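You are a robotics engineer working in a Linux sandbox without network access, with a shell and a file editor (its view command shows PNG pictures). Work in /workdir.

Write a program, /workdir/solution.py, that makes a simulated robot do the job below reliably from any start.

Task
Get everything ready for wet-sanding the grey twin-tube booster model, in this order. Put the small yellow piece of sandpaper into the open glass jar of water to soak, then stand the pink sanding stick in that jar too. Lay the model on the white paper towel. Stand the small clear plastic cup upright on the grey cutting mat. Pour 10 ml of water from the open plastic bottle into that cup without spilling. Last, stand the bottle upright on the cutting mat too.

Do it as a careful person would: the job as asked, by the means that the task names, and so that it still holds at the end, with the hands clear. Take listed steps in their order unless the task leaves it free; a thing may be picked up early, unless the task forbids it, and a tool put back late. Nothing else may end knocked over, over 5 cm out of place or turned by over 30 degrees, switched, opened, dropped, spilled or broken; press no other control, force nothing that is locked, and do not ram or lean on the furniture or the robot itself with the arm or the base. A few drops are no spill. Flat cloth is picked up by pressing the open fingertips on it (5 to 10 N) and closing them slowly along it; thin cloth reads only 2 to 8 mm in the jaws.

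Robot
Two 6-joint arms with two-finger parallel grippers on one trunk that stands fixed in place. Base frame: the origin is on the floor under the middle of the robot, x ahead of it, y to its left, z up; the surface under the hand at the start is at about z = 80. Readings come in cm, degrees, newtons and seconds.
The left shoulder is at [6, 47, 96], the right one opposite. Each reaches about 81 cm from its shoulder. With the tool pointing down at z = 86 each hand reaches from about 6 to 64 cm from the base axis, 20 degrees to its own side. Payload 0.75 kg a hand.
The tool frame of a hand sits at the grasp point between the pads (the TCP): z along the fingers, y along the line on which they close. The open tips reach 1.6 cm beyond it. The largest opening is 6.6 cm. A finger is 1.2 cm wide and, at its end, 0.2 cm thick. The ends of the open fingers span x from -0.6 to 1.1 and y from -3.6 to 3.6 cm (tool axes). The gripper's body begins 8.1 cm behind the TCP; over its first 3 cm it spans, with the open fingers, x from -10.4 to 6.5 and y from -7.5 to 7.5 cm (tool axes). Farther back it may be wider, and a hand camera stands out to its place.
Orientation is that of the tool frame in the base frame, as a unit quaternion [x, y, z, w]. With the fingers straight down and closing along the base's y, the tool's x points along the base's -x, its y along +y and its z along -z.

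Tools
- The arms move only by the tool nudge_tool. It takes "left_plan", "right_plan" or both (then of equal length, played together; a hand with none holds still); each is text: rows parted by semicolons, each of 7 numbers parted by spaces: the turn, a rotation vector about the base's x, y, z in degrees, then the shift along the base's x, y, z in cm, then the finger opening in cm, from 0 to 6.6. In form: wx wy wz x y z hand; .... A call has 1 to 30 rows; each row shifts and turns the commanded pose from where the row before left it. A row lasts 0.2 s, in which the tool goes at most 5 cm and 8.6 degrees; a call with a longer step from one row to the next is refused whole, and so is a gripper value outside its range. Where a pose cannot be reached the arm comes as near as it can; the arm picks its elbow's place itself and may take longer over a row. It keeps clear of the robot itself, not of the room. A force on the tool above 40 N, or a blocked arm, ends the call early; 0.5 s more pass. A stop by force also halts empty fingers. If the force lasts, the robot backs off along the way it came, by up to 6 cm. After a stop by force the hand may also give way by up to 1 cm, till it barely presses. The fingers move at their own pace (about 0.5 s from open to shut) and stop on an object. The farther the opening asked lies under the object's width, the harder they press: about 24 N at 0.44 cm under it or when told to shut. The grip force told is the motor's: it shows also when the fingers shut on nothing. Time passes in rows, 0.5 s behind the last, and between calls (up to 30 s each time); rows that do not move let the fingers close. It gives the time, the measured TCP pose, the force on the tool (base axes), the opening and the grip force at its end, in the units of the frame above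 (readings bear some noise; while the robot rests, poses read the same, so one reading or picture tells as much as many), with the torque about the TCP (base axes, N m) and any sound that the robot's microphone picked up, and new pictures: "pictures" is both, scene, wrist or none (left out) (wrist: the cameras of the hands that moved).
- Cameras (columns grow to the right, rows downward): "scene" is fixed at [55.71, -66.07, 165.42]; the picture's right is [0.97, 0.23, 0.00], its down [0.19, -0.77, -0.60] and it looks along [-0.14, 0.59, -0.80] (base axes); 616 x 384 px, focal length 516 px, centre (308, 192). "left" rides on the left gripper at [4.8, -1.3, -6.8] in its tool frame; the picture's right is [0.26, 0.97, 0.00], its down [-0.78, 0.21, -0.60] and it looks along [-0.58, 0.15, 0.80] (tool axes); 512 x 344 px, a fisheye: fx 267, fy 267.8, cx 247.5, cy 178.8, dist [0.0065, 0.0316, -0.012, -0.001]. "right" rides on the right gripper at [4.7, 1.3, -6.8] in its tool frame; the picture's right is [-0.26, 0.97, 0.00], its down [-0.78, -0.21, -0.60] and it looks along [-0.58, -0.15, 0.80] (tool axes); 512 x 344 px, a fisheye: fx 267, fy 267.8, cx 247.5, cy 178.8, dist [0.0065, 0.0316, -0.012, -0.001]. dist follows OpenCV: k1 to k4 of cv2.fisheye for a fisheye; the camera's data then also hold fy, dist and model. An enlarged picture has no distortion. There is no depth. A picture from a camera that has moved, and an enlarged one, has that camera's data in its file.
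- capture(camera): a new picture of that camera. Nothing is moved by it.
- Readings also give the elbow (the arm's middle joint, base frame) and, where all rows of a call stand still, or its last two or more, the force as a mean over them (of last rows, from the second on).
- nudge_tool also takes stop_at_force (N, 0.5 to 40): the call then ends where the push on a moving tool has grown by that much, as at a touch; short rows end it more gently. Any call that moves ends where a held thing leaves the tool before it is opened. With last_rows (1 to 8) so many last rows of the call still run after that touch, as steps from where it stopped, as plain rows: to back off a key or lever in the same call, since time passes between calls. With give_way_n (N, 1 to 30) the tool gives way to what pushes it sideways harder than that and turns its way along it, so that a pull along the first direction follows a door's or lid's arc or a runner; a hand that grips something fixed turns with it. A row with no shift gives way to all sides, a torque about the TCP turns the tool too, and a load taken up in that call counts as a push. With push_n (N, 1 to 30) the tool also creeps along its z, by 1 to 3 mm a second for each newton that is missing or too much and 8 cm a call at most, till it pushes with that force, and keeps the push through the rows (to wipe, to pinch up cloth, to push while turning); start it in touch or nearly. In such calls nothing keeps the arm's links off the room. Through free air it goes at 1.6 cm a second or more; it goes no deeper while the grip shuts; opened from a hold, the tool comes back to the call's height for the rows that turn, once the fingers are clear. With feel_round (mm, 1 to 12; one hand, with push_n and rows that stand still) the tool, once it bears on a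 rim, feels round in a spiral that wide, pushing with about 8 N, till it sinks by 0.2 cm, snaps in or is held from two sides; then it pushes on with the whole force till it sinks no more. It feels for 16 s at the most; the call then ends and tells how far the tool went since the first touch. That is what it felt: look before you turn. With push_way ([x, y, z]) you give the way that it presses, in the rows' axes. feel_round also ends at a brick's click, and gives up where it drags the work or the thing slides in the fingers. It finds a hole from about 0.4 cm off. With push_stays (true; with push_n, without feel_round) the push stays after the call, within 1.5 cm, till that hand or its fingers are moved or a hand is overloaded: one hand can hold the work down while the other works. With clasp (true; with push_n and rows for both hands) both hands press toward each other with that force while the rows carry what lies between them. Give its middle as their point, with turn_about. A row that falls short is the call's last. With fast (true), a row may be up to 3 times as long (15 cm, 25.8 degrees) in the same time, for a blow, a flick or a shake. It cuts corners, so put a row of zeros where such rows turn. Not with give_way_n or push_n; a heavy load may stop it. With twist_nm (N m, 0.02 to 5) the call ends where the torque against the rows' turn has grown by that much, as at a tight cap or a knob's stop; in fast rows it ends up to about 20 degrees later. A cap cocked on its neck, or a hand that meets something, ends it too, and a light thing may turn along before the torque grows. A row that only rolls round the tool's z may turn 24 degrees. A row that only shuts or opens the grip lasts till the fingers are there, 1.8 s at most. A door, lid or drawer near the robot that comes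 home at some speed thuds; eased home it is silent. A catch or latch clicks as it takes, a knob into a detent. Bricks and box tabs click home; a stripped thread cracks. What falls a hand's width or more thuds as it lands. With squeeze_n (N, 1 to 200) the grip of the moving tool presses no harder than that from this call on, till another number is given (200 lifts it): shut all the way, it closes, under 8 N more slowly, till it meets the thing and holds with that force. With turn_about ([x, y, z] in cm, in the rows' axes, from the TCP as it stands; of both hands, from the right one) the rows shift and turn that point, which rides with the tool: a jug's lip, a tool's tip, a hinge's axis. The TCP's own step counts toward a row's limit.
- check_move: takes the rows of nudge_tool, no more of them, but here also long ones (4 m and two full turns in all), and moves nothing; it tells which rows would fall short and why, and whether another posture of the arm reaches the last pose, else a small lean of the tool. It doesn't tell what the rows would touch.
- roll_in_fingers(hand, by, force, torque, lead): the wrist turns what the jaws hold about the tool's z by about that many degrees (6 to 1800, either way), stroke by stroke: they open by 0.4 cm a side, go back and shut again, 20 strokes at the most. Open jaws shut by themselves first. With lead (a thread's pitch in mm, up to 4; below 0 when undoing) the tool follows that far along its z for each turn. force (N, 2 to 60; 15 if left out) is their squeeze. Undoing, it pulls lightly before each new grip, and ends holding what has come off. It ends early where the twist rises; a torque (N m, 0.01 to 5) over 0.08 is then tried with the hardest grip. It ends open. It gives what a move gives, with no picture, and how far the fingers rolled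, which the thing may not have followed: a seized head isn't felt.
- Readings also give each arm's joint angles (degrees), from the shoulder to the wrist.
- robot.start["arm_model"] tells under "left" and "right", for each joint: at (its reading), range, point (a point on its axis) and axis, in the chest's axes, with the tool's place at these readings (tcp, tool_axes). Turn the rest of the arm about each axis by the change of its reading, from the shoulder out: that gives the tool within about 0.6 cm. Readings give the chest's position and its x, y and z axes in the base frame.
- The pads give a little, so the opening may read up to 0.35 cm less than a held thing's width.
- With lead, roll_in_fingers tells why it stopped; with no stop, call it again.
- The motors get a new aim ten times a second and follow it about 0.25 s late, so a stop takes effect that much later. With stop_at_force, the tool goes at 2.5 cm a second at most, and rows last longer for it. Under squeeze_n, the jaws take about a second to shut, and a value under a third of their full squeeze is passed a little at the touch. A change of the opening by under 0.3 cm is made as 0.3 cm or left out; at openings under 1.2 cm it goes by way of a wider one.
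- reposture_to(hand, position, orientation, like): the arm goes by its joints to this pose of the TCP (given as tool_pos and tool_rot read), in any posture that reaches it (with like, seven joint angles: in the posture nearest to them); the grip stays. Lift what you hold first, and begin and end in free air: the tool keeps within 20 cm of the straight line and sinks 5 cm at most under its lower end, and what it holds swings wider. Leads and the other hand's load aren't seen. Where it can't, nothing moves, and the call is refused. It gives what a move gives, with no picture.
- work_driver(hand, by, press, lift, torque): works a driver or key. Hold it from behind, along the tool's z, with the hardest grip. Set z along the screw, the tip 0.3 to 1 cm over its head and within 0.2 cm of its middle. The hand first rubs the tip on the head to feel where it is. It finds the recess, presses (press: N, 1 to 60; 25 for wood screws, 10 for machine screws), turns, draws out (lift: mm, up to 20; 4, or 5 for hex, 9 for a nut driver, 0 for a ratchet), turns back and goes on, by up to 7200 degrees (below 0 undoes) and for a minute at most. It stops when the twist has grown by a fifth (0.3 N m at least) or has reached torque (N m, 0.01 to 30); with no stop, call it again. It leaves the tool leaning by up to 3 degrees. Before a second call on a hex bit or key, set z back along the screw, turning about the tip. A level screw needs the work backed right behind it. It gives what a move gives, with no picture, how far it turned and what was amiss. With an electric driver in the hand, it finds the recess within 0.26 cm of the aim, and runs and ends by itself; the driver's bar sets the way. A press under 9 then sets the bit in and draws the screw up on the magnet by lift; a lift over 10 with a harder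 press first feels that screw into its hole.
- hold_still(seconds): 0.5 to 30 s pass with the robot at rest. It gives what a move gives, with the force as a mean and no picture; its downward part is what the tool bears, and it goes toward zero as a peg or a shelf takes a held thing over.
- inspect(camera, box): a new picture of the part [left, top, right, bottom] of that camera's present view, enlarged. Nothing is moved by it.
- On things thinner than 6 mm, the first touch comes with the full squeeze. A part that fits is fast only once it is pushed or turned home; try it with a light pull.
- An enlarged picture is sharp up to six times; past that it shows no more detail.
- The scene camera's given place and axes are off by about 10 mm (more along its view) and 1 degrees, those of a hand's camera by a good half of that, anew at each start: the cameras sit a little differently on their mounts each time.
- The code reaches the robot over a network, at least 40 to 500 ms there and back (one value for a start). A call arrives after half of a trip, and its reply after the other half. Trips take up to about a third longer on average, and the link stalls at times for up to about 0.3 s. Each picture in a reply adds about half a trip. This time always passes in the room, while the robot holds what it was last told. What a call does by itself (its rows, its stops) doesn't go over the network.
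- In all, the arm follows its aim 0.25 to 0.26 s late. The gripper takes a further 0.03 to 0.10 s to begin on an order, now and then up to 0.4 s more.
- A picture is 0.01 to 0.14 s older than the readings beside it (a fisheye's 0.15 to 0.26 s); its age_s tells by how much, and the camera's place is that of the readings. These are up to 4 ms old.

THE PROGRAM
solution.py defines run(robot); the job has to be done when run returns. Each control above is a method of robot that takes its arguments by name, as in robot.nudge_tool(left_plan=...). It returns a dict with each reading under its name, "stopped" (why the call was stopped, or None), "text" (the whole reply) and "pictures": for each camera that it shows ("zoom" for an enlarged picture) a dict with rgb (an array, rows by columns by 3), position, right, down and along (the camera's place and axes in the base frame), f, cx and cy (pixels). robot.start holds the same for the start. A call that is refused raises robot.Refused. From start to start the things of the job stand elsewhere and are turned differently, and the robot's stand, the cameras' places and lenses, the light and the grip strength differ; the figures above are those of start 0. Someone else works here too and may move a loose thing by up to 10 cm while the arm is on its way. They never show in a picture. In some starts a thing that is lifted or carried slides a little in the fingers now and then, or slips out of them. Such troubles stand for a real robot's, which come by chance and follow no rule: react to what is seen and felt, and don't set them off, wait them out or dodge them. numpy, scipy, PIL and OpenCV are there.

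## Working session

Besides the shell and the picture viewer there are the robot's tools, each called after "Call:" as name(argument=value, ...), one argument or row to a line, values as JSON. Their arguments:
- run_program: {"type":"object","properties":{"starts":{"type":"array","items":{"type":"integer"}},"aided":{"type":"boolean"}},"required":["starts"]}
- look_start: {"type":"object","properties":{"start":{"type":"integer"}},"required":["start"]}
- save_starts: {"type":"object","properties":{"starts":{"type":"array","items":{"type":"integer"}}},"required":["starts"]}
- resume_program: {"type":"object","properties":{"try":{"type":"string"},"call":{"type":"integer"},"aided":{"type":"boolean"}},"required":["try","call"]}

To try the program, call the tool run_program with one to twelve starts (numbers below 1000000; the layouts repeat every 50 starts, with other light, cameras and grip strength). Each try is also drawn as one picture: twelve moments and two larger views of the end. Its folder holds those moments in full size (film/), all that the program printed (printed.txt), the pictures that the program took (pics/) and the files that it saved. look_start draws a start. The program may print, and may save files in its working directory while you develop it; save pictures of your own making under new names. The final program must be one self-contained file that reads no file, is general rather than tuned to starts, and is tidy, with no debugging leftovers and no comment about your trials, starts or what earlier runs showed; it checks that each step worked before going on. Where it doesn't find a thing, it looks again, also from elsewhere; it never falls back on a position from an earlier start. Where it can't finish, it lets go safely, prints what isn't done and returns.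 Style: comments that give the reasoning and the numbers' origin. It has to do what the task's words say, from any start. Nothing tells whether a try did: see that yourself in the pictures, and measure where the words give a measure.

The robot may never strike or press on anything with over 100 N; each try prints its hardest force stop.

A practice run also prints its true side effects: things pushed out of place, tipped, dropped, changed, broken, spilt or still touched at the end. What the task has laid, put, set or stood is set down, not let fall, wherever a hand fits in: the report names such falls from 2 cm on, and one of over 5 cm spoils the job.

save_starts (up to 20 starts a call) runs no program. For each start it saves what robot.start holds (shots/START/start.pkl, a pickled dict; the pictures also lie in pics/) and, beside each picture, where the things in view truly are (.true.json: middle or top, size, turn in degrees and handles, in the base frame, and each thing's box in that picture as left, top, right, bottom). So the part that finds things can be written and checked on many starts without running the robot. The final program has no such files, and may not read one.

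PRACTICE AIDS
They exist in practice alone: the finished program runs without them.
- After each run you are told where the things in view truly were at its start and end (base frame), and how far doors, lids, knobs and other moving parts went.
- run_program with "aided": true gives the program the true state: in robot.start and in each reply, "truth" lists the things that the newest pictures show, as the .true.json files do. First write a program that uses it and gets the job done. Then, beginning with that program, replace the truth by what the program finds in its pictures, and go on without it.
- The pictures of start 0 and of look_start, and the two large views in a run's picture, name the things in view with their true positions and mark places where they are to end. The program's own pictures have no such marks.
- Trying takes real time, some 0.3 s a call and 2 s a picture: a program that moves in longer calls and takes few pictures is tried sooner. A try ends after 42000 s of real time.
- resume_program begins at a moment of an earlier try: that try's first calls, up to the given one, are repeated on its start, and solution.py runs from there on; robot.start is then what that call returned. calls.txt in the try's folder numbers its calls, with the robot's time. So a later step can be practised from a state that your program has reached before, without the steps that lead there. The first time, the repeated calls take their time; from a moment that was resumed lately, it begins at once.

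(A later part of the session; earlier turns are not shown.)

```bash
cd /workdir; cat src/j_job.py
```

```text
# ---------------------------------------------------------------- the job

NEAR = 5.5  # from this far before a grasp the fingertips are still clear of even the bottle


class Job:
    def __init__(self, robot):
        self.bench = Bench(robot)
        self.things = self.bench.things
        self.lookout, self.planner = Lookout(self.bench), Planner(self.bench)
        self.pour = Pour(self.lookout, self.planner)
        self.grasps = self.origin = None  # of the thing that was last picked up
        self.plan = None                  # the arm and the tool pose of the last grasp that was set out for
        self.cup_spot = np.zeros(3)       # where the cup was stood, in reach of both arms

    def changed(self, planned):
        """Whether anything has turned out to be elsewhere than a plan took it to be."""
        return any(self.things[name].strayed(thing) > 1.5 for name, thing in planned.items())

    # -- picking up

    def approach(self, arm, kind, hold, trusting):
        """Bring the hand near its grasp in stages, looking again at each. False if a new plan is needed."""
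        planned = dict(self.things)
        for back, height in ((LOOK_BACK, HIGH - 3), (LOOK_BACK, 0), (NEAR, 0)):
            pose = self.bench.raised(arm, (self.things[kind.name].pose @ hold).backed(back), height)
            if back == NEAR:
                arm.line(pose, 0.6)
            else:
                self.bench.travel(arm, pose, height)
            arm.rest()
            seen = self.lookout.glance(self.things[kind.name].middle, kind, arm)
            lost = not (seen or trusting or height)
            if lost or self.changed(planned):
                arm.line(arm.pose.backed(LOOK_BACK - back), 0.6)
                if lost:
                    self.lookout.find(kind)
                return False
        return True

    def close_on(self, arm, thing, hold):
        pose = thing.pose @ hold
        arm.line(pose.backed(2.5), 0.4)
        arm.settle(pose.backed(2.5))
        arm.line(pose, 0.3, free=False)
        note("at", name=thing.name, miss=arm.pose.p - pose.p, thing=thing)
        if norm(arm.pose.p - pose.p) > 0.9:
            arm.line(pose.backed(NEAR), 0.4, free=False)
            raise Trouble(f"the fingers were held up on their way round the {thing.name}")
        if thing.name != PAPER.name:
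            arm.grip(0, 6, squeeze_n=self.grasps.squeeze)
            return
        # Flat stuff comes up if the fingertips press on it while they close slowly.
        for opening in (2.6, 2.3, 2.0, 1.6, 1.2, 0):
            try:
                arm.grip(opening, 2, push_n=5, push_way=[0, 0, -1])
            except Trouble:
                pass  # as the paper folds the grip slackens, which the robot takes for a loss; the width will tell

    def holds(self, arm):
        return self.grasps.width[0] < arm.width < self.grasps.width[1]

    def take(self, kind, grasps, goal, relay=True):
        """Pick a thing up so that it can be brought to goal(arm, hold, posture); the arm is returned."""
        trusting = False
        for _ in range(2 * TRIES):
            thing = self.things[kind.name]
            worth, arm, hold = self.planner.choose(thing, grasps, goal)
            if relay and kind.profile and worth < TIGHT:
                aside, relay = self.planner.relay_goal(thing, grasps, goal), False
                if self.planner.choose(thing, grasps, aside)[0] > worth + 0.2:
                    self.set_down(self.take(kind, grasps, aside, False), aside)
                    continue
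            if arm is None:
                raise Trouble(f"no hand can get at the {kind.name}")
            self.plan = arm, thing.pose @ hold
            self.bench.park(self.bench.other(arm))
            arm.opening = grasps.opening
            if self.approach(arm, kind, hold, trusting):
                break
            trusting = self.things[kind.name].strayed(thing) < 1.5
        else:
            raise Trouble(f"the {kind.name} does not stay where it is seen")
        self.grasps, self.origin = grasps, self.things[kind.name]
        self.close_on(arm, self.origin, hold)
        if kind is PAPER:  # it slides along with the pressing fingertips, and its sides hang below them
            arm.held = FOLDED_PAPER.at(hold.inverse() @ flat_pose(0, 0, -0.45))
        else:
            arm.held = self.origin.at(arm.pose.inverse() @ self.origin.pose)
        del self.things[kind.name]
        note("width", name=kind.name, width=arm.width, side=arm.side)
        if self.holds(arm):
            arm.line((self.origin.pose @ hold).shifted(LIFT * UP), 0.4, free=kind is not PAPER)
            if kind is PAPER:
                arm.reposture(arm.q)  # the pressing has shifted the commanded pose by an unknown amount
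        self.check_hold(arm)
        return arm

    def check_hold(self, arm):
        arm.rest()
        note("width", name=arm.held.name, width=arm.width, side=arm.side)
        if not self.holds(arm):
            raise Trouble(f"the {arm.held.name} is not in the fingers, which read {arm.width:.2f} cm")
        note("held", name=arm.held.name, thing=arm.load, tool=arm.pose)
        if arm.held.name in (STICK.name, BOTTLE.name):
            self.lookout.gauge(arm)

    # -- putting down

    def carry(self, arm, goal, before, target=None):
        """Bring the held thing to before(its pose at the goal), till a look there changes nothing.

        Its pose at the goal is returned. That goes with the target, if there is one.
        """
        trusting = target is not JAR  # the hand often hides the towel, and a miss there does no harm
        for _ in range(TRIES):
            planned, held = dict(self.things), arm.held
            pose, worth = goal(arm, arm.hold, arm.q)
            if worth < IMPOSSIBLE:
                raise Blocked(f"the {held.name} cannot be brought to its place as it is held")
            self.bench.travel(arm, before(pose) @ arm.hold, lowest=0, pace=0.7,
                              upright=held.name not in (PAPER.name, STICK.name))
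            self.check_hold(arm)
            seen = self.lookout.glance(self.things[target.name].middle if target else pose.p, target, arm)
            if not (seen or trusting):
                # Get out of the way, and let the other cameras look.
                self.bench.travel(arm, self.origin.pose.shifted(LIFT * UP) @ arm.hold, lowest=0, pace=0.7)
                self.lookout.find(target)
                self.bench.park(self.bench.other(arm))
                trusting = not self.changed(planned)
            elif not self.changed(planned) and arm.held.strayed(held) < 1.5:
                return self.things[target.name].pose @ planned[target.name].pose.inverse() @ pose if target else pose
        raise Trouble(f"the place for the {arm.held.name} keeps changing")

    def let_go(self, arm, opening):
        thing, arm.held = arm.load, None
        arm.grip(opening, 4)
        self.things[thing.name] = thing
        arm.line(arm.pose.backed(7), 0.5, free=False)

    def set_down(self, arm, goal, target=None):
        pose = self.carry(arm, goal, lambda pose: pose.shifted(LIFT * UP), target)
        arm.line(pose.shifted(2 * UP) @ arm.hold, 0.4)
        arm.line(pose.shifted(-0.2 * UP) @ arm.hold, 0.2, free=False)
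        name = arm.held.name
        note("down", name=name, miss=arm.load.pose.p - pose.p)
        self.let_go(arm, self.grasps.opening)
        self.things[name] = self.things[name].at(pose)

    def put_in_jar(self, arm, goal, opening):
        def over_mouth(pose):
            """From here a straight line to the pose takes the lower end through the middle of the mouth."""
            length, _, height = arm.held.size
            end = pose.p + pose.R @ [-np.sign(pose.R[2, 0]) * length / 2, 0, height / 2]
            to_mouth = self.things[JAR.name].pose.p + JAR.height * UP - end
            return pose.shifted(to_mouth * (1 + 2.0 / to_mouth[2]))

        for _ in range(TRIES):
            pose = self.carry(arm, goal, over_mouth, JAR)
            held, above, inside = arm.held, over_mouth(pose) @ arm.hold, pose @ arm.hold
            arm.settle(above, 0.15)
            note("over", name=arm.held.name, thing=arm.load, tool=arm.pose, jar=self.things[JAR.name], goal=pose)
            arm.line(inside, 0.3, free=False)
            note("in", name=arm.held.name, miss=arm.pose.p - inside.p)
            if held.name == STICK.name:  # if its foot has met the rim, it has slid up between the fingers
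                arm.rest()
                self.lookout.gauge(arm)
            if arm.pose.p[2] - inside.p[2] < 0.8 and arm.held.strayed(held) < 2.5:
                self.let_go(arm, opening)
                return
            arm.line(above, 0.3, free=False)
            if held.name == STICK.name:  # only a fresh grasp makes sure how it sits
                break
        raise Trouble(f"the {arm.held.name} is held up on its way into the jar")

    def put_back(self, arm):
        """Set the held thing down where it was taken from, or failing that right where it is."""
        try:
            self.set_down(arm, lambda *_: (self.origin.pose, 1))
        except Trouble:
            if arm.held:
                load = arm.load
                drop = load.points[:, 2].min() - self.lookout.floor(*load.pose.p[:2])
                arm.line(arm.pose.shifted(-drop * UP), 0.2, free=False)
                self.let_go(arm, self.grasps.opening)

    def recover(self):
        """Leave both hands empty and parked."""
        for arm in sorted(self.bench.arms, key=lambda arm: arm.held is not None):
            if arm.held:
                arm.rest()
                if self.holds(arm):
                    self.put_back(arm)
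                else:
                    below = arm.load.pose.p
                    self.let_go(arm, self.grasps.opening)
                    self.things[self.origin.name] = self.origin.at(Pose(at_height(below, TABLE), self.origin.pose.R))
            self.bench.park(arm)

    # -- the steps, each followed by its check

    def soak_paper(self):
        arm = self.take(PAPER, paper_grasps(), self.planner.paper_goal)
        self.planner.vacant.append(self.origin.pose.p)
        self.put_in_jar(arm, self.planner.paper_goal, 1.2)

    def paper_soaks(self):
        spots, sunk = self.lookout.paper_in_jar()
        if spots is None:
            return False
        if not sunk:
            print("the sandpaper is in the jar, but not all of it is under water")
        self.planner.paper_spots, self.planner.paper_sunk = spots, sunk
        del self.things[PAPER.name]
        return True

    def stand_stick(self):
        arm = self.take(STICK, stick_grasps(), self.planner.stick_goal)
        self.planner.vacant.append(self.origin.pose.p)
        self.put_in_jar(arm, self.planner.stick_goal, self.grasps.opening)

    def stick_stands(self):
        stick = self.lookout.stick_in_jar()
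        if stick:
            self.things[STICK.name] = stick
        return stick is not None

    def lay_model(self):
        self.set_down(self.take(MODEL, model_grasps(), self.planner.model_goal), self.planner.model_goal, TOWEL)

    def model_lies(self):
        self.lookout.confirm(MODEL)
        self.lookout.glance(self.things[TOWEL.name].middle, TOWEL)
        on_towel = self.things[TOWEL.name].pose.inverse().place(self.things[MODEL.name].points)
        return (np.abs(on_towel[:, :2]) < np.array(TOWEL.size[:2]) / 2 + 0.5).all()

    def stand_cup(self):
        goal = self.planner.cup_goal()
        arm = self.take(CUP, cup_grasps(), goal)
        self.planner.vacant.append(self.origin.pose.p)
        self.set_down(arm, goal)
        self.cup_spot = self.things[CUP.name].pose.p

    def on_mat(self, kind):
        self.lookout.confirm(kind)
        on_mat = self.bench.mat.inverse().place(self.things[kind.name].points)
        return (np.abs(on_mat[:, :2]) < MAT_HALF + 0.3).all()

    def pour_and_stand_bottle(self):
        pours = self.pour.lacking
        if pours and not (self.on_mat(CUP) and norm(self.things[CUP.name].pose.p - self.cup_spot) < 3):
            self.attempt(CUP, self.stand_cup, partial(self.on_mat, CUP))
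        arm = self.take(BOTTLE, bottle_grasps(), self.planner.pour_and_stand if pours else self.planner.bottle_goal)
        if pours:
            self.fill_cup(arm)
        self.set_down(arm, self.planner.bottle_goal)

    def fill_cup(self, arm):
        for _ in range(TRIES):
            if arm.hold.p[2] > LABEL_TOP:
                raise Trouble("the bottle has slid too far down in the fingers")
            planned, held = dict(self.things), arm.held
            self.pour.take_places(arm)
            self.check_hold(arm)
            if not self.lookout.glance(self.things[CUP.name].middle, CUP, self.pour.watcher):
                raise Trouble("the cup is not to be seen where it was")
            if not self.changed(planned) and arm.held.strayed(held) < 1.5:
                break
        else:
            raise Trouble("the place for pouring keeps changing")
        self.pour.run()
        self.bench.park(self.pour.watcher)

    def attempt(self, kind, step, done):
        """Do a step till its check holds, tidying up and looking for the thing anew after each mishap."""
        for _ in range(TRIES):
            try:
                step()
            except Trouble as trouble:
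                print(f"trying again, as {trouble}")
                if isinstance(trouble, Blocked) and self.plan:
                    self.planner.dead_ends.append(self.plan)
                self.recover()
            if done():
                return
            self.lookout.find(kind)
        raise Trouble(f"{TRIES} tries with the {kind.name} failed")

    def steps(self):
        """For each step: the thing, how it is done, and its check."""
        return [(PAPER, self.soak_paper, self.paper_soaks),
                (STICK, self.stand_stick, self.stick_stands),
                (MODEL, self.lay_model, self.model_lies),
                (CUP, self.stand_cup, partial(self.on_mat, CUP)),
                (BOTTLE, self.pour_and_stand_bottle, lambda: self.on_mat(BOTTLE) and not self.pour.lacking)]

    def work(self, left):
        """Do the steps that are left, striking each off. What stands loose is checked once more at the end."""
        for step in self.steps()[-len(left):]:
            self.attempt(*step)
            print("done:", left.pop(0))
        left.append("the last check")
        for kind, step, done in self.steps()[2:]:
            if not done():
                self.attempt(kind, step, done)
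        left.clear()


def run(robot):
    left = ["sandpaper into the jar", "sanding stick into the jar", "model onto the towel", "cup onto the mat",
            "10 ml into the cup, bottle onto the mat"]
    job = None
    try:
        job = Job(robot)
        job.bench.calibrate()
        job.lookout.survey([BOTTLE, JAR, CUP, MODEL, STICK, PAPER, TOWEL])
        job.work(left)
    except (Trouble, robot.Refused) as trouble:
        print(f"giving up, as {trouble}\nnot done: " + "; ".join(left))
    try:
        if job:
            job.recover()
    except (Trouble, robot.Refused) as trouble:
        print(f"the hands could not be cleared, as {trouble}")
```

```bash
cd /workdir; cat dev/mc.py; cat dev/odd.sh; cat dev/harness.py
```

```text
"""whole Job offline on mixed layouts: real planner, routes and viewpoints; perfect eyes with a little noise"""
from off import *
import core, sys, time, itertools, traceback
LAY=[offline(s) for s in range(35)]
MIN={frozenset(k):v for k,v in {('sandpaper','sanding stick'):2,('sandpaper','jar'):1.1,('sandpaper','cup'):3,('sandpaper','bottle'):3,('jar','paper towel'):1,('cup','mat'):1.5}.items()}
def free(T,name,mat,least=2.3):
    t=T[name]
    if t.points[:,0].min()<19.8: return False
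    for n,o in list(T.items())+[('mat',Thing('mat',(*(2*MAT_HALF),.2),pose=mat))]:
        if n!=name and o.distance(t.points).min()<min(least,MIN.get(frozenset((n,name)),9)): return False
    return True
def layout(seed):
    rng=np.random.default_rng(seed)
    if seed<35: b=offline(seed); b.things[TOWEL.name]=b.towel; return b,rng
    b=offline(int(rng.integers(35))); T=b.things; T[TOWEL.name]=b.towel
    for _ in range(10000):
        for k in (STICK,JAR,CUP,BOTTLE):
            o=LAY[rng.integers(35)]
            if k.name not in o.things: o=LAY[0]
            p=o.things[k.name].pose.p-o.mat.p+b.mat.p+[*rng.normal(0,1.5,2),0]
            T[k.name]=k.at(flat_pose(p[0],p[1],80,rng.uniform(0,360) if k is STICK else 0))
        if all(free(T,k.name,b.mat) for k in (STICK,JAR,CUP,BOTTLE)): return b,rng
class Noisy(Fake):
    def reply(s):
        keep=dict(s.cmd)
        for k in s.arms:
            P=Pose(s.cmd[k].p+s.miss[k],s.cmd[k].R)
            if np.isfinite(s.arms[k].solve(P)).all(): s.cmd[k]=P
        r=super().reply(); s.cmd=keep; return r
    def nudge_tool(s,**kw):
        for k in s.arms:
            if k+'_plan' in kw and any(abs(float(v))>1e-3 for row in kw[k+'_plan'].split(';') for v in row.split()[:6]): s.miss[k]=s.rng.normal(0,.08,3)
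        s.trace=[]; r=super().nudge_tool(**kw); s.watch(s.trace); return r
class Eyes(Lookout):
    def jitter(s,kind):
        t=s.things[kind.name]; s.things[kind.name]=t.at(t.pose.shifted([*s.rng.normal(0,.1,2),0]))
    def views(s,*a): return []
    def glance(s,point,kind=None,arm=None):
        if kind and kind.name==s.victim and arm:
            s.victim=None; t=s.things[kind.name]
            for _ in range(200):
                p=t.pose.p+heading(s.rng.uniform(0,360))*s.rng.uniform(4,10); s.things[kind.name]=t.at(Pose(at_height(p,s.floor(*p[:2])),t.pose.R))
                if free(s.things,kind.name,s.bench.mat.shifted(100*X) if kind is MODEL else s.bench.mat,1.5): s.say('(moved %s to %s)'%(kind.name,p[:2].round())); break
            else: s.things[kind.name]=t
        if kind: s.jitter(kind)
        return True
    def gauge(s,arm):
        if s.slide and arm.held.name==STICK.name and s.things[JAR.name].distance(arm.load.points).min()<-1:
            s.slide=False; h=arm.held; arm.held=h.at(h.pose.shifted(h.pose.R[:,0]*np.sign(arm.load.pose.R[2,0])*3))
    def find(s,kind): s.from_above(s.things[kind.name].middle,17)
    def paper_in_jar(s):
        if not s.from_above(s.things[JAR.name].middle,7,0): s.say('NO VIEW of paper')
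        p=s.things[PAPER.name]
        return (plane_grid(1,2,.2).reshape(-1,3)@spin(2,s.rng.uniform(0,180)).T,True) if s.things[JAR.name].distance(p.middle)<2 else (None,False)
    def stick_in_jar(s):
        t=s.things[STICK.name]; j=s.things[JAR.name]
        if abs(t.pose.R[2,0])<.5: return None
        if not s.from_above(j.pose.p+7*UP,11,15): s.say('NO VIEW of stick')
        toward=azimuth(t.pose.R[:,0]*np.sign(t.pose.R[2,0]))+s.rng.normal(0,20); axes=spin(2,toward)@spin(1,90+33); toward=azimuth(-axes[:,0])
        foot=j.pose.p-2.1*heading(toward)+.65*UP
        return STICK.at(Pose(foot-axes@[7,0,.4],axes))
class Dry(Pour):
    def run(s):
        s.tilt_to(50,.5); s.tilt_to(92,.5); s.poured=10; s.tilt_to(0,.8)
def one(seed,disturb=.3):
    b,rng=layout(seed); said=[]; core.print=lambda *a:said.append(' '.join(map(str,a)))
    r=b.robot; r.__class__=Noisy; r.rng=rng; r.miss=dict(left=np.zeros(3),right=np.zeros(3))
    b.scene=None; b.close_ups=lambda *a:[1]
    j=Job.__new__(Job); j.bench=b; j.things=b.things; j.lookout=Eyes(b); j.planner=Planner(b); j.pour=Dry(j.lookout,j.planner); j.grasps=j.origin=None; j.cup_spot=np.zeros(3)
    j.holds=lambda arm:True; e=j.lookout; e.rng=rng; e.slide='slide' in sys.argv; e.say=said.append
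    e.victim=rng.choice([k.name for k in (PAPER,STICK,JAR,MODEL,CUP,BOTTLE)]) if rng.random()<disturb and seed>=35 else None
    near={}; state=dict(kind=None)
    def watch(trace):
        for side in {k for k,_ in trace}:
            a=getattr(b,side); P=[p for k,p in trace if k==side]; q=a.solve(Pose(np.array([p.p for p in P]),np.array([p.R for p in P])))
            pts=np.concatenate([a.body(q),a.tool(q).place(finger_points(a.opening or 3))]+([a.tool(q).place(a.held.points)] if a.held else []),1)
            for n,t in b.things.items():
                if n in (state['kind'],TOWEL.name) or (n==JAR.name and state['kind'] in (PAPER.name,STICK.name)) or (n==CUP.name and state['kind']==BOTTLE.name): continue
                d=t.distance(pts).min()
                if d<0.15:
                    f=[f for f in traceback.extract_stack() if f.filename.endswith('core.py') and f.name not in ('send','follow','line','travel','settle','grip','rest','park')][-1]; k='%s/%s %s:%d'%(n[-5:],str(state['kind'])[-5:],f.name,f.lineno); near[k]=min(near.get(k,9),d)
            near['arm']=min(near.get('arm',9),clearance(a.outline(q),b.other(a).outline(b.other(a).q)).min())
    r.watch=watch
    att=j.attempt
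    def attempt(kind,*a): state['kind']=kind.name; att(kind,*a)
    j.attempt=attempt
    sd=j.set_down; count=[]
    def set_down(arm,*a): count.append(arm.held.name[0]+arm.side[0]); sd(arm,*a)
    j.set_down=set_down
    start={k[:5]:t.pose.p[:2].round(1).tolist() for k,t in b.things.items() if k in (JAR.name,CUP.name,BOTTLE.name,STICK.name)}
    left=list('psmcb'); t0=time.process_time(); res='ok'
    try: j.work(left); j.recover()
    except Trouble as t: res='FAIL %s %s'%(left,t)
    except Exception as x: res='CRASH '+traceback.format_exc()[-600:]
    said=[x for x in said if not x.startswith('done')]
    tight={k:round(float(v),1) for k,v in near.items() if v<0.15}
    print(seed,res,'%.0fs'%(time.process_time()-t0),b.mat.p[:2].round(),' '.join(count),tight or '',' | '.join(x.replace('trying again, as','!')[:60] for x in said),start if res!='ok' else '',flush=True)
    return j
if __name__=='__main__':
    for s in eval(sys.argv[1]): one(s)
cat "$@" | grep -v "^[0-9]* ok [0-9]*s \[[^]]*\] m. c. b.  *\((moved[^)]*)\)* *$"; cat "$@" | wc -l
"""dev only: runs core.run with notes, truth logging and saved states"""
import core, pickle, time, glob, os, traceback, numpy as np, cv2
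from core import *
np.set_printoptions(precision=2,suppress=True,linewidth=200)
LIMIT=16000
class Spy:
    def __init__(s,robot,n=0):
        s._r=robot; s.start=robot.start; s.Refused=robot.Refused; s.n=n; s.T={}; s.pics={}; s.f=open('notes.pkl','wb'); s.t=0; s.log=open('log.txt','w'); s.seen(robot.start); s.t0=time.time()
    def seen(s,r):
        for t in (r.get('truth') or []):
            if 'centre' in t: s.T[t['name']]=t
        s.t=r.get('time',s.t)
        for k,p in (r.get('pictures') or {}).items(): s.pics[key(p['rgb'])]='%03d_%s'%(s.n,k)
    def __getattr__(s,name):
        fn=getattr(s._r,name)
        def call(**kw):
            if time.time()-s.t0>LIMIT: print('OUT OF REAL TIME',file=s.log,flush=True); raise KeyboardInterrupt
            s.n+=1; t=time.time(); r=fn(**kw); s.seen(r)
            side=[k[:-5] for k in kw if k.endswith('_plan')]; x=''
            if side: k=side[0]; x='%s rows %d pos %s F %s w %.2f'%(k,kw[k+'_plan'].count(';')+1,r[k+'_tool_pos'],r[k+'_force'],r[k+'_gripper_width'])
            extra=[l for l in r.get('text','').split('\n') if 'sound' in l or 'heard' in l]
            print(s.n,'%.1f real %.0f +%.1f'%(s.t,time.time()-s.t0,time.time()-t),name,kw.get('camera',''),x,r.get('stopped') or '',extra or '',file=s.log,flush=True)
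            return r
        return call
    def note(s,tag,**kw):
        if 'views' in kw: kw['views']=[replace(v,rgb=s.pics.get(key(v.rgb),v.rgb)) for v in kw['views']]
        pickle.dump(dict(kw,tag=tag,call=s.n,t=s.t,truth=dict(s.T)),s.f); s.f.flush()
        print('    #',tag,' '.join(f'{k}={short(v)}' for k,v in kw.items() if k not in('views','spots')),file=s.log,flush=True)
def key(rgb): return np.asarray(rgb[::37,::41]).astype(np.uint8).tobytes()
def short(v):
    if isinstance(v,Thing): return str(v.pose.p)+('%.0f'%azimuth(v.pose.R[:,0]) if v.turning else '')
    if isinstance(v,Pose): return str(v.p)
    if isinstance(v,tuple): return '/'.join(short(x) for x in v)
    if isinstance(v,(float,np.floating)): return '%.2f'%v
    return str(v)
def owners(job): return [job.bench,*job.bench.arms]
def save(job,robot):
    for o in owners(job): o.robot=None
    pickle.dump(job,open('state_%03d.pkl'%robot.n,'wb'))
    for o in owners(job): o.robot=robot
def restore(path,robot):
    job=pickle.load(open(path,'rb'))
    for o in owners(job): o.robot=robot
    for n,t in job.things.items():
        for k in KINDS:
            if k.name==n and k.size==t.size: job.things[n]=k.at(t.pose)
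    return job
KINDS=(PAPER,FOLDED_PAPER,STICK,TOWEL,MODEL,JAR,CUP,BOTTLE)
def spy(robot,n=0):
    robot=Spy(robot,n); core.note=robot.note
    def p(*a): print(*a); print('  >>',*a,file=robot.log,flush=True)
    core.print=p
    if not hasattr(Job,'_attempt'): Job._attempt=Job.attempt
    def attempt(job,kind,*a):
        save(job,robot); robot.note('step',name=kind.name,mat=job.bench.mat.p); Job._attempt(job,kind,*a)
    Job.attempt=attempt
    return robot
def dry():
    """everything but the water: tilts only to 45 degrees"""
    def run(self,amount):
        held=self.arm.held
        view,seen,sure=self.cup_view(); self.things[CUP.name]=seen; c=cup_content(view,seen); core.note('level',content=c[0],clear=c[1])
        self.aim_lip(45); self.tilt_to(0,.8); self.arm.held=held; self.poured=amount
    Pour.run=run
def only(count):
    """stop after the first steps"""
    def work(self,left):
        for step in self.steps()[:count]: self.attempt(*step)
        core.note('end')
    Job.work=work
def splash(dose=14):
    """experiment: starts near the known onset and takes a wide picture after each dip"""
    core.DOSE=dose
    known=pickle.load(open('/workdir/dev/onsets.pkl','rb'))
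    work=Job.work
    def begin(job,left):
        b,j=job.things['bottle'].pose.p[:2],job.things['jar'].pose.p[:2]
        k=min(known.values(),key=lambda v:norm(b-v[1])+norm(j-v[2])); job.pour.peak=k[0]-2.0+6
        work(job,left)
    Job.work=begin
    measure=Pour.measure
    def m(s,view):
        try: return measure(s,view)
        finally:
            v=s.bench.close_ups(s.cup.pose.p,13,[s.watcher]); core.note('wide',views=v,thing=s.cup,bottle=s.arm.load,toward=s.toward,tool=s.arm.pose)
    Pour.measure=m
    dip=Pour.dip
    def d(s,tilt):
        if not hasattr(s,'first'):
            s.first=1; v=s.bench.close_ups(s.cup.pose.p,13,[s.watcher]); core.note('wide',views=v,thing=s.cup,bottle=s.arm.load,toward=s.toward,tool=s.arm.pose)
        dip(s,tilt)
    Pour.dip=d
def meddle(robot,table):
    """tests of the recovery: spoils the program's own belief about one thing, or makes it think the stick was held up"""
    import off
    T={t['name']:t for t in robot.start['truth'] if 'centre' in t}
    def gap(s):
        S=off.truth(s); return sum(norm(np.array(S[n]['centre'])-T[n]['centre']) for n in ('rinse jar','water cup','water bottle','fine sanding stick') if n in S and n in T)
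    lay=min(range(35),key=gap); todo=list(table.get(lay,[])); core.print('layout',lay,'meddling',todo); rng=np.random.default_rng(lay)
    def spoil(job,name):
        t=job.things[name]
        for _ in range(500):
            p=t.pose.p+heading(rng.uniform(0,360))*rng.uniform(6,10); n=t.at(Pose(at_height(p,job.lookout.floor(*p[:2])),t.pose.R@spin(2,rng.uniform(-20,20))))
            if n.points[:,0].min()>21 and norm((p-job.bench.right.shoulder)[:2])<max(64,norm((t.pose.p-job.bench.right.shoulder)[:2])+1) and all(o.distance(n.points).min()>3 for k,o in job.things.items() if k!=name):
                job.things[name]=n; core.print('TEST: belief about',name,'shifted by',(p-t.pose.p).round(1)); return
    take=Job.take
    def take2(job,kind,*a):
        if kind.name in todo: todo.remove(kind.name); spoil(job,kind.name)
        return take(job,kind,*a)
    Job.take=take2
    carry=Job.carry
    def carry2(job,arm,goal,before,target=None):
        if target and target.name in todo: todo.remove(target.name); spoil(job,target.name)
        return carry(job,arm,goal,before,target)
    Job.carry=carry2
    gauge=Lookout.gauge
    def gauge2(s,arm):
        gauge(s,arm)
        if 'holdup' in todo and arm.held.name==STICK.name and s.things[JAR.name].distance(arm.load.points).min()<-1:
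            todo.remove('holdup'); h=arm.held; arm.held=h.at(h.pose.shifted(h.pose.R[:,0]*np.sign(arm.load.pose.R[2,0])*3)); core.print('TEST: hold spoilt')
    Lookout.gauge=gauge2
    fill=Job.fill_cup
    def fill2(job,arm):
        if 'pour' in todo:
            todo.remove('pour'); t=job.things[CUP.name]; job.things[CUP.name]=t.at(t.pose.shifted([1.5,-5,0])); core.print('TEST: belief about the cup shifted')
        return fill(job,arm)
    Job.fill_cup=fill2
```

```bash
cd /workdir; cat src/f_bench.py; cat dev/off.py
```

```text
# ---------------------------------------------------------------- robot and bench together

# Looks at the mat that between them tell all joint offsets apart (picked for the least variance):
# waist turn from the mat's direction, reach, the fingers' azimuth from the arm's, their lean, roll.
CALIBRATION_LOOKS = [(-12, 48, 40, 20, 100), (12, 58, 40, 40, 100), (12, 58, 0, 40, 60),
                     (12, 38, -40, 40, -100), (0, 58, -40, 40, -150), (-12, 58, 40, 40, -20)]
BENCH, SCENE = "bench", "scene"
CLUTTER = 1.4       # the small tools that lie about are no higher than this
IMPOSSIBLE = -8     # worths below this mark what cannot be done
HIGH = TABLE + 25  # at this tool height the whole hand clears the 16 cm bottle, even uncalibrated


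def best_option(comfort, cost):
    """Index and worth of the best option."""
    worth = np.where(comfort > 0, comfort - cost, IMPOSSIBLE - 1)
    return worth.argmax(), worth.max()


def clearance(bodies, obstacle):
    """For each body in a stack (all as points), its distance from the obstacle; infinite beyond 6 cm."""
    return cKDTree(obstacle.reshape(-1, 3)).query(bodies, distance_upper_bound=6)[0].min(1)


@dataclass(eq=False)
class Look:
    """A calibration picture, with the joint readings that go with it."""
    arm: Arm
    read_q: np.ndarray
    view: View
    sight: MatSight


class Bench:
    def __init__(self, robot):
        self.robot = robot
        self.left, self.right = self.arms = Arm(robot, "left"), Arm(robot, "right")
        self.scene = View.of(robot.start["pictures"]["scene"])
        self.things = {}  # by name, where each was last seen or set down
        self.mat = find_mat([View.of(picture) for picture in robot.start["pictures"].values()])

    def other(self, arm):
        return self.right if arm is self.left else self.left

    def parked(self, arm):
        """A posture high up at the arm's own side, out of everything's way."""
        return arm.solve(Pose(np.array([18, 33 * arm.outward, HIGH + 11]), leaning(-56 * arm.outward, 30)))

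    # -- calibration

    def calibrate(self):
        """Find the joint offsets, the cameras' true poses and the mat's, from pictures of the mat."""
        for arm in self.arms:
            arm.reposture(arm.solve(self.raised(arm, arm.pose, HIGH + 3)))
            arm.follow([arm.q, self.parked(arm)], pace=1.3)
        looks, wanting = [], self.arms
        for aside in (0, 5, -5):
            for arm in wanting:
                looks += self.look_at_mat(arm, aside)
            agreeing = self.fit_agreeing(looks)
            for look in set(looks) - set(agreeing):  # the first fit helps to make out the mat in these
                look.sight = seek_mat(look.arm.true_view(look.view, look.read_q), self.mat)
            agreeing = self.fit_agreeing(looks)
            note("calibrated", counts=[sum(look.arm is arm for look in agreeing) for arm in self.arms])
            wanting = [arm for arm in self.arms if sum(look.arm is arm for look in agreeing) < 4]
            if not wanting:
                self.fit_scene_camera()
                return
        raise Trouble("the pictures of the mat were not good enough to calibrate the arms")

    def look_at_mat(self, arm, aside):
        """Take the arm's calibration pictures, all with the waist turned that much farther."""
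        inward, to_mat, looks = -arm.outward, azimuth(self.mat.p - arm.shoulder) + aside, []
        for waist, reach, bend, lean, roll in CALIBRATION_LOOKS:
            toward = to_mat + inward * waist
            pose = Pose(at_height(arm.shoulder, HIGH) + reach * heading(toward),
                        leaning(toward + inward * bend, lean, inward * roll))
            arm.follow([arm.q, arm.solve(pose)], pace=1.3)
            view = arm.picture()
            looks.append(Look(arm, arm.read_q, view, seek_mat(view, self.mat)))
        arm.follow([arm.q, self.parked(arm)], pace=1.3)
        return looks

    def fit_agreeing(self, looks):
        """Fit arms and mat to those of the looks that agree with each other, and return these.

        Right ones fit together to within half a pixel; a wrong one stands out by two or more.
        """
        looks = [look for look in looks if look.sight.good]
        while looks:
            errors = self.fit_arms(looks)
            if max(errors) < 1:
                break
            del looks[np.argmax(errors)]
        return looks

    def fit_arms(self, looks):
        """Set offsets, mounts and mat to what fits the looks best. Each one's misfit is returned, in pixels."""
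        start = np.r_[self.mat.p[:2], MAT_TOP, azimuth(self.mat.R[:, 0])]
        # Spreads as given: a few degrees a joint, half a degree and half a cm at a camera's mount.
        spread = np.r_[[2.5] * 6, [0.55] * 6, [2.5] * 6, [0.55] * 6, 5, 5, 0.1, 5]

        def misfits(x):
            from_base = flat_pose(*start + x[24:]).inverse()
            for look in looks:
                own = x[:12] if look.arm is self.left else x[12:24]
                yield look.sight.misfit(from_base @ look.arm.correction(look.read_q, own[:6]) @ look.view.pose
                                        @ small_pose(own[6:]))

        best = least_squares(lambda x: np.concatenate([2 * x / spread, *misfits(x)]), np.zeros(28)).x
        self.left.offsets, self.left.mount, self.right.offsets, self.right.mount = best[:24].reshape(4, 6)
        self.mat = flat_pose(*start + best[24:])
        return [np.sqrt(np.mean(pixels ** 2)) for pixels in misfits(best)]

    def fit_scene_camera(self):
        """Its given pose is 1 cm and 1 degree off. If it does not see the mat well, it is done without."""
        picture = self.robot.capture(camera="scene")["pictures"]["scene"]
        rough = seek_mat(View.of(picture), self.mat)
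        if not rough.good:
            self.scene = None
            return
        self.scene = replace(self.scene, pose=self.mat @ rough.view.pose)
        sights = [sight_mat(half, self.mat, (0.3, 0.15)) for side in (-1, 1)
                  for half in self.close_ups(self.mat.p + side * 11 * self.mat.R[:, 1], 15, [SCENE])]
        fit = least_squares(lambda x: np.concatenate([s.misfit(rough.view.pose @ small_pose(x))
                                                      for s in sights + [rough]]), np.zeros(6))
        self.scene = replace(self.scene, pose=self.mat @ rough.view.pose @ small_pose(fit.x))

    # -- pictures

    def close_ups(self, point, radius, cameras):
        """Enlarged pictures of a ball round a point, from those of these cameras that have it in view."""
        views = []
        for camera in cameras:
            whole = self.scene if camera is SCENE else replace(camera.lens, pose=camera.pose @ camera.camera)
            if whole is None or not whole.inside(whole.pixel(point), -15):
                continue
            sight = unit(point - whole.pose.p)
            across = unit(np.cross(whole.pose.R.T[:2], sight))
            pixels, size = whole.pixel(point + radius * np.vstack([across, -across])), whole.rgb.shape[1::-1]
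            low, high = np.clip(pixels.min(0), 0, size), np.clip(pixels.max(0), 0, size)
            if (high - low).min() >= 16:
                reply = self.robot.inspect(camera="scene" if camera is SCENE else camera.side,
                                           box=[int(v) for v in (*low, *high)])
                view = View.of(reply["pictures"]["zoom"])
                views.append(replace(view, pose=whole.pose) if camera is SCENE else camera.true_view(view))
        return views

    def viewpoint(self, arm, points, slant, preference=None, sweep=()):
        """A posture from which the arm's camera sees these points from above, aimed at the first; or None.

        The line of sight is to lie about that far from the vertical. preference(bearing) gives the cost of each
        azimuth of the camera from there. Arm and line of sight keep clear of the other arm, also in the postures
        of its sweep.
        """
        way, lean, roll, ahead, distance = combinations(range(0, 360, 15), range(0, 81, 10), range(0, 360, 20),
                                                        (18, 32, 46), (22, 27, 33))
        axes = leaning(way, lean, roll)
        sight = (axes @ spin(1, -ahead))[..., 2]  # the camera looks toward the tool's -x
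        poses = Pose(points[0] - distance[:, None] * sight - axes @ arm.camera.p, axes)
        reached = arm.ease(arm.solve(poses)) > 3
        poses, sight, distance = poses[reached], sight[reached], distance[reached]
        if not reached.any():
            return None
        postures = arm.solve(poses)
        askew = np.abs(np.degrees(np.arccos(-sight[:, 2])) - slant) / 25
        cost = (askew + askew ** 4 + (distance - 22) / 40 + 3 * (1 - arm.sees(poses, points))
                + np.abs(postures - arm.q).max(1) / 400 + (preference(azimuth(-sight)) if preference else 0))
        some = np.argsort(cost)[:1500]
        comfort = self.comfort(arm, [(poses[some], WIDE_OPEN, None, ())])
        other, free = self.other(arm), comfort > 0
        others, tried = np.array([other.q, *sweep]), some[free]
        lines = points[0] - (distance[:, None] * sight)[tried, None] * np.linspace(0.2, 1, 12)[:, None]
        gaps = np.minimum(clearance(arm.outline(postures[tried]), other.outline(others)) - 2.5,
                          clearance(lines, other.body(others)) - 1.5)
        comfort[free] = np.minimum(comfort[free], gaps / 3)
        k, worth = best_option(comfort, cost[some])
        return postures[some[k]] if worth > IMPOSSIBLE else None

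    # -- keeping clear

    def room(self, arm, q, opening, load=None, handled=()):
        """Least distance from the arm and its load (points in the tool frame) to the bench and all on it.

        Fingers and load may touch what is named as handled.
        """
        tool = arm.tool(q)
        front, back = tool.place(finger_points(opening)), arm.body(q)
        if load is not None:
            front = np.concatenate([front, tool.place(load)], -2)
        both = np.concatenate([front, back], -2)
        gaps = [(back if BENCH in handled else both)[..., 2].min(-1) - TABLE - CLUTTER + 1]
        gaps += [thing.distance(back if name in handled else both).min(-1) for name, thing in self.things.items()]
        gaps += [part.distance(both).min(-1) for part in (STAND, ARM_BASE.at(flat_pose(*arm.shoulder[:2], TABLE)))]
        return np.min(gaps, 0)

    def comfort(self, arm, stages):
        """For stacks of tool poses that are to follow each other: 1 where all have room and reach to spare,
        0 or less where one touches or cannot be reached. A stage is (poses, opening, load, handled).
        """
        postures = [arm.solve(stage[0]) for stage in stages]
        ease = np.min([arm.ease(q) for q in postures], 0)
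        # A thing never sits in the fingers quite as planned: once it is held, 4 degrees of the margin may be used.
        score = np.maximum(ease / 10, (ease + 4) / 50) if arm.held else ease / 10
        score[(np.abs(np.diff(postures, axis=0)) > 70).any((0, 2))] = -1  # a joint would have to go right round
        for q, (_, opening, load, handled) in zip(postures, stages):
            for some in np.array_split(np.flatnonzero(score > 0), 1 + len(score) // 500):
                room = self.room(arm, q[some], opening, load, handled)
                score[some] = np.minimum(score[some], (room - 0.2) / 1.8)
        return np.minimum(score, 1)

    def raised(self, arm, pose, height):
        """The pose lifted to a height, and drawn toward the shoulder as far as the reach asks."""
        if height <= pose.p[2]:
            return pose
        inward = unit(at_height(arm.shoulder - pose.p, 0))
        for draw in range(0, 30, 2):
            lifted = Pose(at_height(pose.p, height) + draw * inward, pose.R)
            if arm.ease(arm.solve(lifted)) > min(2, arm.ease(arm.solve(pose)) - 1):
                break
        return lifted

    def spare(self, arm, path):
        """By how much a path of joint angles keeps more than its margin to everything; -inf if it is no way."""
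        ease, other = arm.ease(path), self.other(arm)
        if ease.min() < min(0, ease[0], ease[-1]) - 3 or np.abs(np.diff(path, axis=0)).max() > 20:
            return -np.inf
        # The arm cuts corners by a centimetre or two; near the ends it goes slowly and needs less.
        room = np.minimum(self.room(arm, path, arm.opening, arm.held and arm.held.points),
                          clearance(arm.outline(path), other.outline(other.q)) - 1.5)
        gone = np.r_[0, np.cumsum(norm(np.diff(arm.tool(path).p, axis=0)))]
        margin = np.minimum(np.minimum(room[0] + 0.12 * gone, room[-1] + 0.12 * (gone[-1] - gone)) - 0.4, 2.5)
        return (room - margin).min() if (room > np.minimum(margin, 0.3)).all() else -np.inf

    def route(self, arm, start, goal, lowest, upright=False):
        """The lowest way up, across and down (as joint angles) that keeps a margin to everything; or None.

        Where something overhangs one of its ends, as the leaning stick may, it takes a step aside there.
        """
        def ascent(end, aside, height):
            via = end.shifted(aside)
            top = self.raised(arm, via, height)
            return top, np.vstack([arm.solve(end.toward(via, 1.5)), arm.solve(via.toward(top, 1.5))])

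        ends, best = [arm.tool(start), arm.tool(goal)], (-np.inf, None)
        steps = 6 * heading(np.arange(0, 360, 45)) + 2 * UP
        for asides in [(0, 0)] + [pair for step in steps for pair in ((step, 0), (0, step))]:
            for height in np.arange(max(lowest, min(end.p[2] for end in ends)), HIGH + 20, 3):
                (up, rise), (over, descent) = (ascent(end, aside, height) for end, aside in zip(ends, asides))
                across = arm.solve(up.toward(over, 1.5)) if upright else np.linspace(rise[-1], descent[-1], 30)
                path = np.vstack([rise, across, descent[::-1]])
                best = max(best, (self.spare(arm, path), path), key=lambda item: item[0])
                if best[0] >= 0:
                    break
            if best[0] > -0.7:
                break
        return best[1]

    def travel(self, arm, goal, lowest=HIGH - 3, upright=False, pace=1.2):
        path = self.route(arm, arm.q, arm.solve(goal) if isinstance(goal, Pose) else goal, lowest, upright)
        if path is None:
            raise Blocked(f"the {arm.side} arm has no free way")
        arm.follow(path, pace)

    def park(self, arm):
        if np.abs(arm.q - self.parked(arm)).max() > 5:
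            self.travel(arm, self.parked(arm), pace=1.4)
            arm.extra_lead /= 2  # it was learnt in another posture

    def park_both(self):
        for arm in self.arms:
            self.park(arm)


"""offline bench from the saved truth (no robot)"""
from aid import *
import json
class Fake:
    """perfect tracking of the commanded pose"""
    class Refused(Exception): pass
    def __init__(s,st):
        s.start=st; s.arms={k:Arm(s,k) for k in ('left','right')}; s.cmd={k:a.tool(a.read_q) for k,a in s.arms.items()}; s.w=dict(left=6.6,right=6.6); s.t=0; s.trace=[]
    def reply(s):
        r=dict(time=s.t,stopped=None,pictures={})
        for k,a in s.arms.items():
            j=np.zeros(7); j[JOINTS]=a.solve(s.cmd[k])*a.signs; assert np.isfinite(j).all(),'aim out of reach'
            r.update({k+'_joint angles':j,k+'_tool_pos':s.cmd[k].p,k+'_tool_rot':Rotation.from_matrix(s.cmd[k].R).as_quat(),k+'_gripper_width':s.w[k],k+'_force':[0,0,0]})
        return r
    def nudge_tool(s,**kw):
        for k in s.arms:
            for row in (kw[k+'_plan'].split(';') if k+'_plan' in kw else []):
                v=np.array(row.split(),float); P=s.cmd[k]; s.cmd[k]=Pose(P.p+v[3:6],turn(v[:3])@P.R); s.w[k]=v[6]; s.t+=.2; s.trace.append((k,s.cmd[k]))
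        s.t+=.7; return s.reply()
    def reposture_to(s,hand,position,orientation,like):
        s.cmd[hand]=Pose(np.array(position),Rotation.from_quat(orientation).as_matrix()); s.t+=2; return s.reply()
    def hold_still(s,seconds): s.t+=seconds; return s.reply()
_st=None
def truth(s):
    T={}
    for c in ['left','right','scene']:
        for t in json.load(open(f'/workdir/shots/{s}/pics/000_{c}.true.json'))['things']:
            if 'centre' in t: T[t['name']]=t
    return T
def offline(s):
    global _st
    if _st is None:
        with open('/workdir/runs/009_start3/log.pkl','rb') as f: _st=pickle.load(f)[3]
    r=Fake(_st); T=truth(s)
    b=Bench.__new__(Bench); b.robot=r; b.left,b.right=b.arms=Arm(r,'left'),Arm(r,'right')
    c=np.array(T['twin booster model']['centre'])+[6.9,-4.6,0]; b.mat=flat_pose(c[0],c[1],80.2)
    I=flat_pose(0,0,0); b.things={k.name:true_thing(I,T[n]) for n,k in NAMES.items() if n in T and k is not TOWEL}
    b.towel=TOWEL.at(flat_pose(c[0]-26.2,c[1]-22.1,80,93.5))
    for a in b.arms: a.leads=lambda q:np.zeros((2,6)); a.reposture(b.parked(a))
    return b
```

```bash
cd /workdir; cat src/e_things.py; cat runs/049_start37/calls.txt | tail -70 | cut -c1-150
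```

```text
# ---------------------------------------------------------------- the things

@dataclass
class Thing:
    """A box, or a round thing with that profile (heights, radii). Its frame is at the middle of its foot."""
    name: str
    size: tuple
    profile: tuple = None
    outline: list = None
    sure: float = 0.45  # the evidence for its outline from which on it counts as seen
    pose: Pose = None

    def at(self, pose):
        return replace(self, pose=pose)

    @property
    def height(self):
        return self.size[2]

    @property
    def middle(self):
        return self.pose.p + self.pose.R[:, 2] * self.height / 2

    def sight(self, view):
        """The direction in which a camera sees its outline."""
        return unit(self.pose.place(self.outline[0].points).mean(0) - view.pose.p)

    @property
    def turning(self):
        """The turn that moves its outline by about a centimetre; 0 if it is round."""
        return 0 if self.profile else np.degrees(2.4 / self.size[0])

    def distance(self, points):
        half = np.array(self.size) / 2
        local = np.abs((points - self.middle) @ self.pose.R)
        beyond = (np.stack([norm(local[..., :2]), local[..., 2]], -1) - half[1:]) if self.profile else local - half
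        return norm(np.maximum(beyond, 0)) + np.minimum(beyond.max(-1), 0)

    @property
    def points(self):
        """Points all over it, in the frame that its pose is given in."""
        length, width, height = self.size
        if self.profile:
            heights = np.linspace(0, height, int(height / 2) + 2)
            local = np.vstack([np.zeros(3)] + [circle(np.interp(z, *self.profile), z, 10) for z in heights])
        else:
            local = box_points([(-length / 2, length / 2), (-width / 2, width / 2), (0, height)])
        return self.pose.place(local)

    def strayed(self, other):
        """How far its farthest point lies from where the other sighting has it."""
        return norm(self.points - other.points).max()


# All sizes were measured on the things themselves. The colour changes that count as clear are about a third
# of those that they show against the bench.
JAR_FLOOR = 0.45    # thickness
JAR_WATER = 3.9
TUBE_RADIUS = 1.5
TUBE_OFFSET = 2.22  # from the model's middle line to either tube's axis
TUBE_HEIGHT = 1.6   # of the axes; one end rests on its wider skirt
RING = np.array([0, 0, 15.2])  # middle of the blue ring that the cap left on the bottle's neck
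LIP = np.array([1.3, 0, 16.3])  # where water leaves a bottle that is tilted toward its x
LABEL_TOP = 9.8
CUP_INSIDE = ((0, 3.8), (1.44, 2.15))  # heights and inner radii


def cup_outline(level):
    """Of the water in the cup the far edge shows best. The wall shows as a dark line, inside the rim at the sides
    and under it in front. Against the mat the rim itself is a light line.
    """
    front = np.arange(-120, 121, 10)
    return water_outline(np.interp(level, *CUP_INSIDE), level, angles=range(80, 281, 10)) + [
        ring_edge(2.12, np.interp(np.abs(front), (25, 80), (3.15, 3.77)), -LIGHT / 0.12, "line", (1.6, 0.5), 0.2,
                  angles=front),
        ring_edge(2.32, 3.8, LIGHT / 0.12, "line", (0, 2.2), 0.12)]


PAPER = Thing("sandpaper", (4.8, 3.3, 0.5), None, box_outline(4.8, 3.3, 0.15, YELLOW / 0.35), 0.55)
FOLDED_PAPER = Thing(PAPER.name, (4.8, 2.4, 1.0), None, box_outline(4.8, 1.9, 0.4, YELLOW / 0.35), 0.4)
STICK = Thing("sanding stick", (14.0, 1.9, 0.8), None, box_outline(14.0, 1.75, 0.4, PINK / 0.1, thickness=0.8), 0.5)
# The towel is always a tenth lighter than the bench and a hundredth greener; most other edges are far stronger.
TOWEL = Thing("paper towel", (28.0, 15.5, 0.3), None, box_outline(28.0, 15.5, 0.1, LIGHT / 0.09, "faint")
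              + box_outline(28.0, 15.5, 0.1, -PINK / 0.02, "faint"), 0.45)
# Seen somewhat from the side, as it always is, a tube looks a little wider than it is. The gap is in shadow.
# On the towel the tubes hardly differ in lightness from their own shadow, but they are bluer.
MODEL = Thing("model", (22.2, 7.5, 3.3), None, [
    side_edges(9.5, TUBE_OFFSET + 1.04 * TUBE_RADIUS, TUBE_HEIGHT, 10, LIGHT / 0.12, "any", (0.4, 1)),
    side_edges(9.5, TUBE_OFFSET + 1.04 * TUBE_RADIUS, TUBE_HEIGHT, 10, -YELLOW / 0.02, weight=(1, 0.3)),
    side_edges(9.5, TUBE_OFFSET - 1.04 * TUBE_RADIUS, TUBE_HEIGHT, 10, -LIGHT / 0.25, weight=(0.7, 1.5)),
    side_edges(9.5, TUBE_OFFSET - 1.04 * TUBE_RADIUS, TUBE_HEIGHT, 10, YELLOW / 0.02, weight=(0.7, 0.3)),
    end_edges(TUBE_OFFSET, 11.1, TUBE_HEIGHT + 1.4, 2, LIGHT / 0.2, "any", (0.3, 0.6)),
    end_edges(TUBE_OFFSET, 11.1, TUBE_HEIGHT + 1.4, 2, -YELLOW / 0.02, weight=(0.4, 0.1))], 0.48)
JAR = Thing("jar", (6.0, 6.0, 7.4), ((0, 6.1, 6.6, 7.4), (3.0, 3.0, 2.75, 2.75)),
            water_outline(2.8, JAR_WATER) + [ring_edge(2.62, 7.35, TINT / 0.015, "line", 0.6, 0.3)], 0.5)
CUP = Thing("cup", (4.6, 4.6, 3.8), ((0, 3.8), (1.6, 2.3)), cup_outline(1.27), 0.45)  # it has some water in it already
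BOTTLE = Thing("bottle", (6.2, 6.2, 16.3), ((0, 10.5, 14.5, 16.3), (3.1, 3.1, 1.4, 1.4)),
               [ring_edge(1.5, RING[2], -YELLOW / 0.25, "line", width=0.4)], 0.5)
ARM_BASE = Thing("arm base", (20.0, 20.0, 20.0), ((0, 20), (10, 10)))
STAND = Thing("robot's stand", (60.0, 120.0, 3.4), pose=flat_pose(-10.7, 0, TABLE))  # it is higher than the bench


def paper_in_water(view, jar):
    """The points in the jar at which a picture from above shows sandpaper, and whether it has sunk.

    Dry it is about 1.0 yellower than the bench, under the blue-green water only 0.45. Its gritty side is 0.9
    darker than the bench, the water 0.3.
    """
    grid = jar.pose.p + 1.5 * UP + plane_grid(2.6, 2.6, 0.2)
    yellow, light = channel(view, YELLOW, 1.5), channel(view, LIGHT, 1.5)
    yellow = view.sample(yellow - np.median(yellow), grid)
    dark = view.sample(np.percentile(light, 80) - light, grid) * (view.sample(view.grey, grid) > FINGER_GREY)
    paper = ((yellow > 0.27) | (dark > 0.75)) & (jar.distance(grid) < -0.4)
    return grid[paper], (paper & (yellow > 0.68)).sum() < 0.3 * paper.sum()


def cup_content(view, cup):
    """The cup's level and its millilitres, from the far half of the water's edge, and how clear that is (0 to 1).

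    What is blanked out of the picture is passed over, as long as a third of that edge is left.
    """
    levels = np.arange(0.6, 3.5, 0.02)
    outward = heading(azimuth(cup.pose.p - view.pose.p) + np.arange(-70, 71, 4))
    edge = cup.pose.p + np.interp(levels, *CUP_INSIDE)[:, None, None] * outward + levels[:, None, None] * UP
    tint = channel(without_blue(view), TINT / 0.03, 0.05 * view.focal[0] / norm(cup.middle - view.pose.p))
    steps = view.sample(tint, edge - 0.09 * outward) - view.sample(tint, edge + 0.09 * outward)
    shown = np.isfinite(steps) & view.inside(view.pixel(edge), 12)
    score = np.where(shown, soften(steps), 0).sum(1) / np.maximum(shown.sum(1), len(outward) / 3)
    # The score's top is flat and grainy, so its middle is taken.
    weight = np.maximum(score - 0.7 * score.max(), 1e-9) * (np.abs(levels - levels[score.argmax()]) < 0.35)
    level = weight @ levels / weight.sum()
    bottom, top = np.interp([0, level], *CUP_INSIDE)
    return level, np.pi * level * (bottom ** 2 + bottom * top + top ** 2) / 3, score.max()


110 209.4 s inspect
111 210.2 s inspect
112 211.9 s nudge_tool
113 212.9 s nudge_tool
114 213.8 s nudge_tool
115 214.8 s nudge_tool
116 216.5 s nudge_tool
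117 219.2 s nudge_tool
118 221.0 s nudge_tool
119 222.1 s nudge_tool
120 222.3 s inspect
121 222.7 s inspect
122 229.8 s nudge_tool
123 236.3 s nudge_tool
124 237.3 s nudge_tool
125 237.5 s inspect
126 237.9 s inspect
127 238.4 s inspect
128 238.8 s inspect
129 239.5 s inspect
130 240.6 s nudge_tool
131 241.6 s nudge_tool
132 245.4 s nudge_tool
133 246.3 s nudge_tool
134 246.6 s inspect
135 247.0 s inspect
136 249.0 s nudge_tool
137 251.1 s nudge_tool
138 257.8 s nudge_tool
139 262.9 s nudge_tool
140 263.9 s nudge_tool
141 264.1 s inspect
142 264.5 s inspect
143 269.2 s nudge_tool
144 269.4 s inspect
145 270.4 s inspect
146 276.1 s nudge_tool
147 280.3 s nudge_tool
148 281.2 s nudge_tool
149 281.5 s inspect
150 282.0 s inspect
151 287.3 s nudge_tool
152 291.6 s nudge_tool
153 291.9 s inspect
154 292.9 s inspect
155 298.7 s nudge_tool
156 302.9 s nudge_tool
157 303.8 s nudge_tool
158 304.1 s inspect
159 304.4 s inspect
160 309.8 s nudge_tool
161 314.0 s nudge_tool
162 314.2 s inspect
163 315.4 s inspect
164 321.1 s nudge_tool
165 325.3 s nudge_tool
166 326.2 s nudge_tool
167 326.5 s inspect
168 326.9 s inspect
169 332.4 s nudge_tool
170 336.6 s nudge_tool
171 336.9 s inspect
172 337.9 s inspect
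173 343.6 s nudge_tool
174 347.8 s nudge_tool
175 348.7 s nudge_tool
176 349.0 s inspect
177 349.4 s inspect
178 354.8 s nudge_tool
179 359.0 s nudge_tool
```

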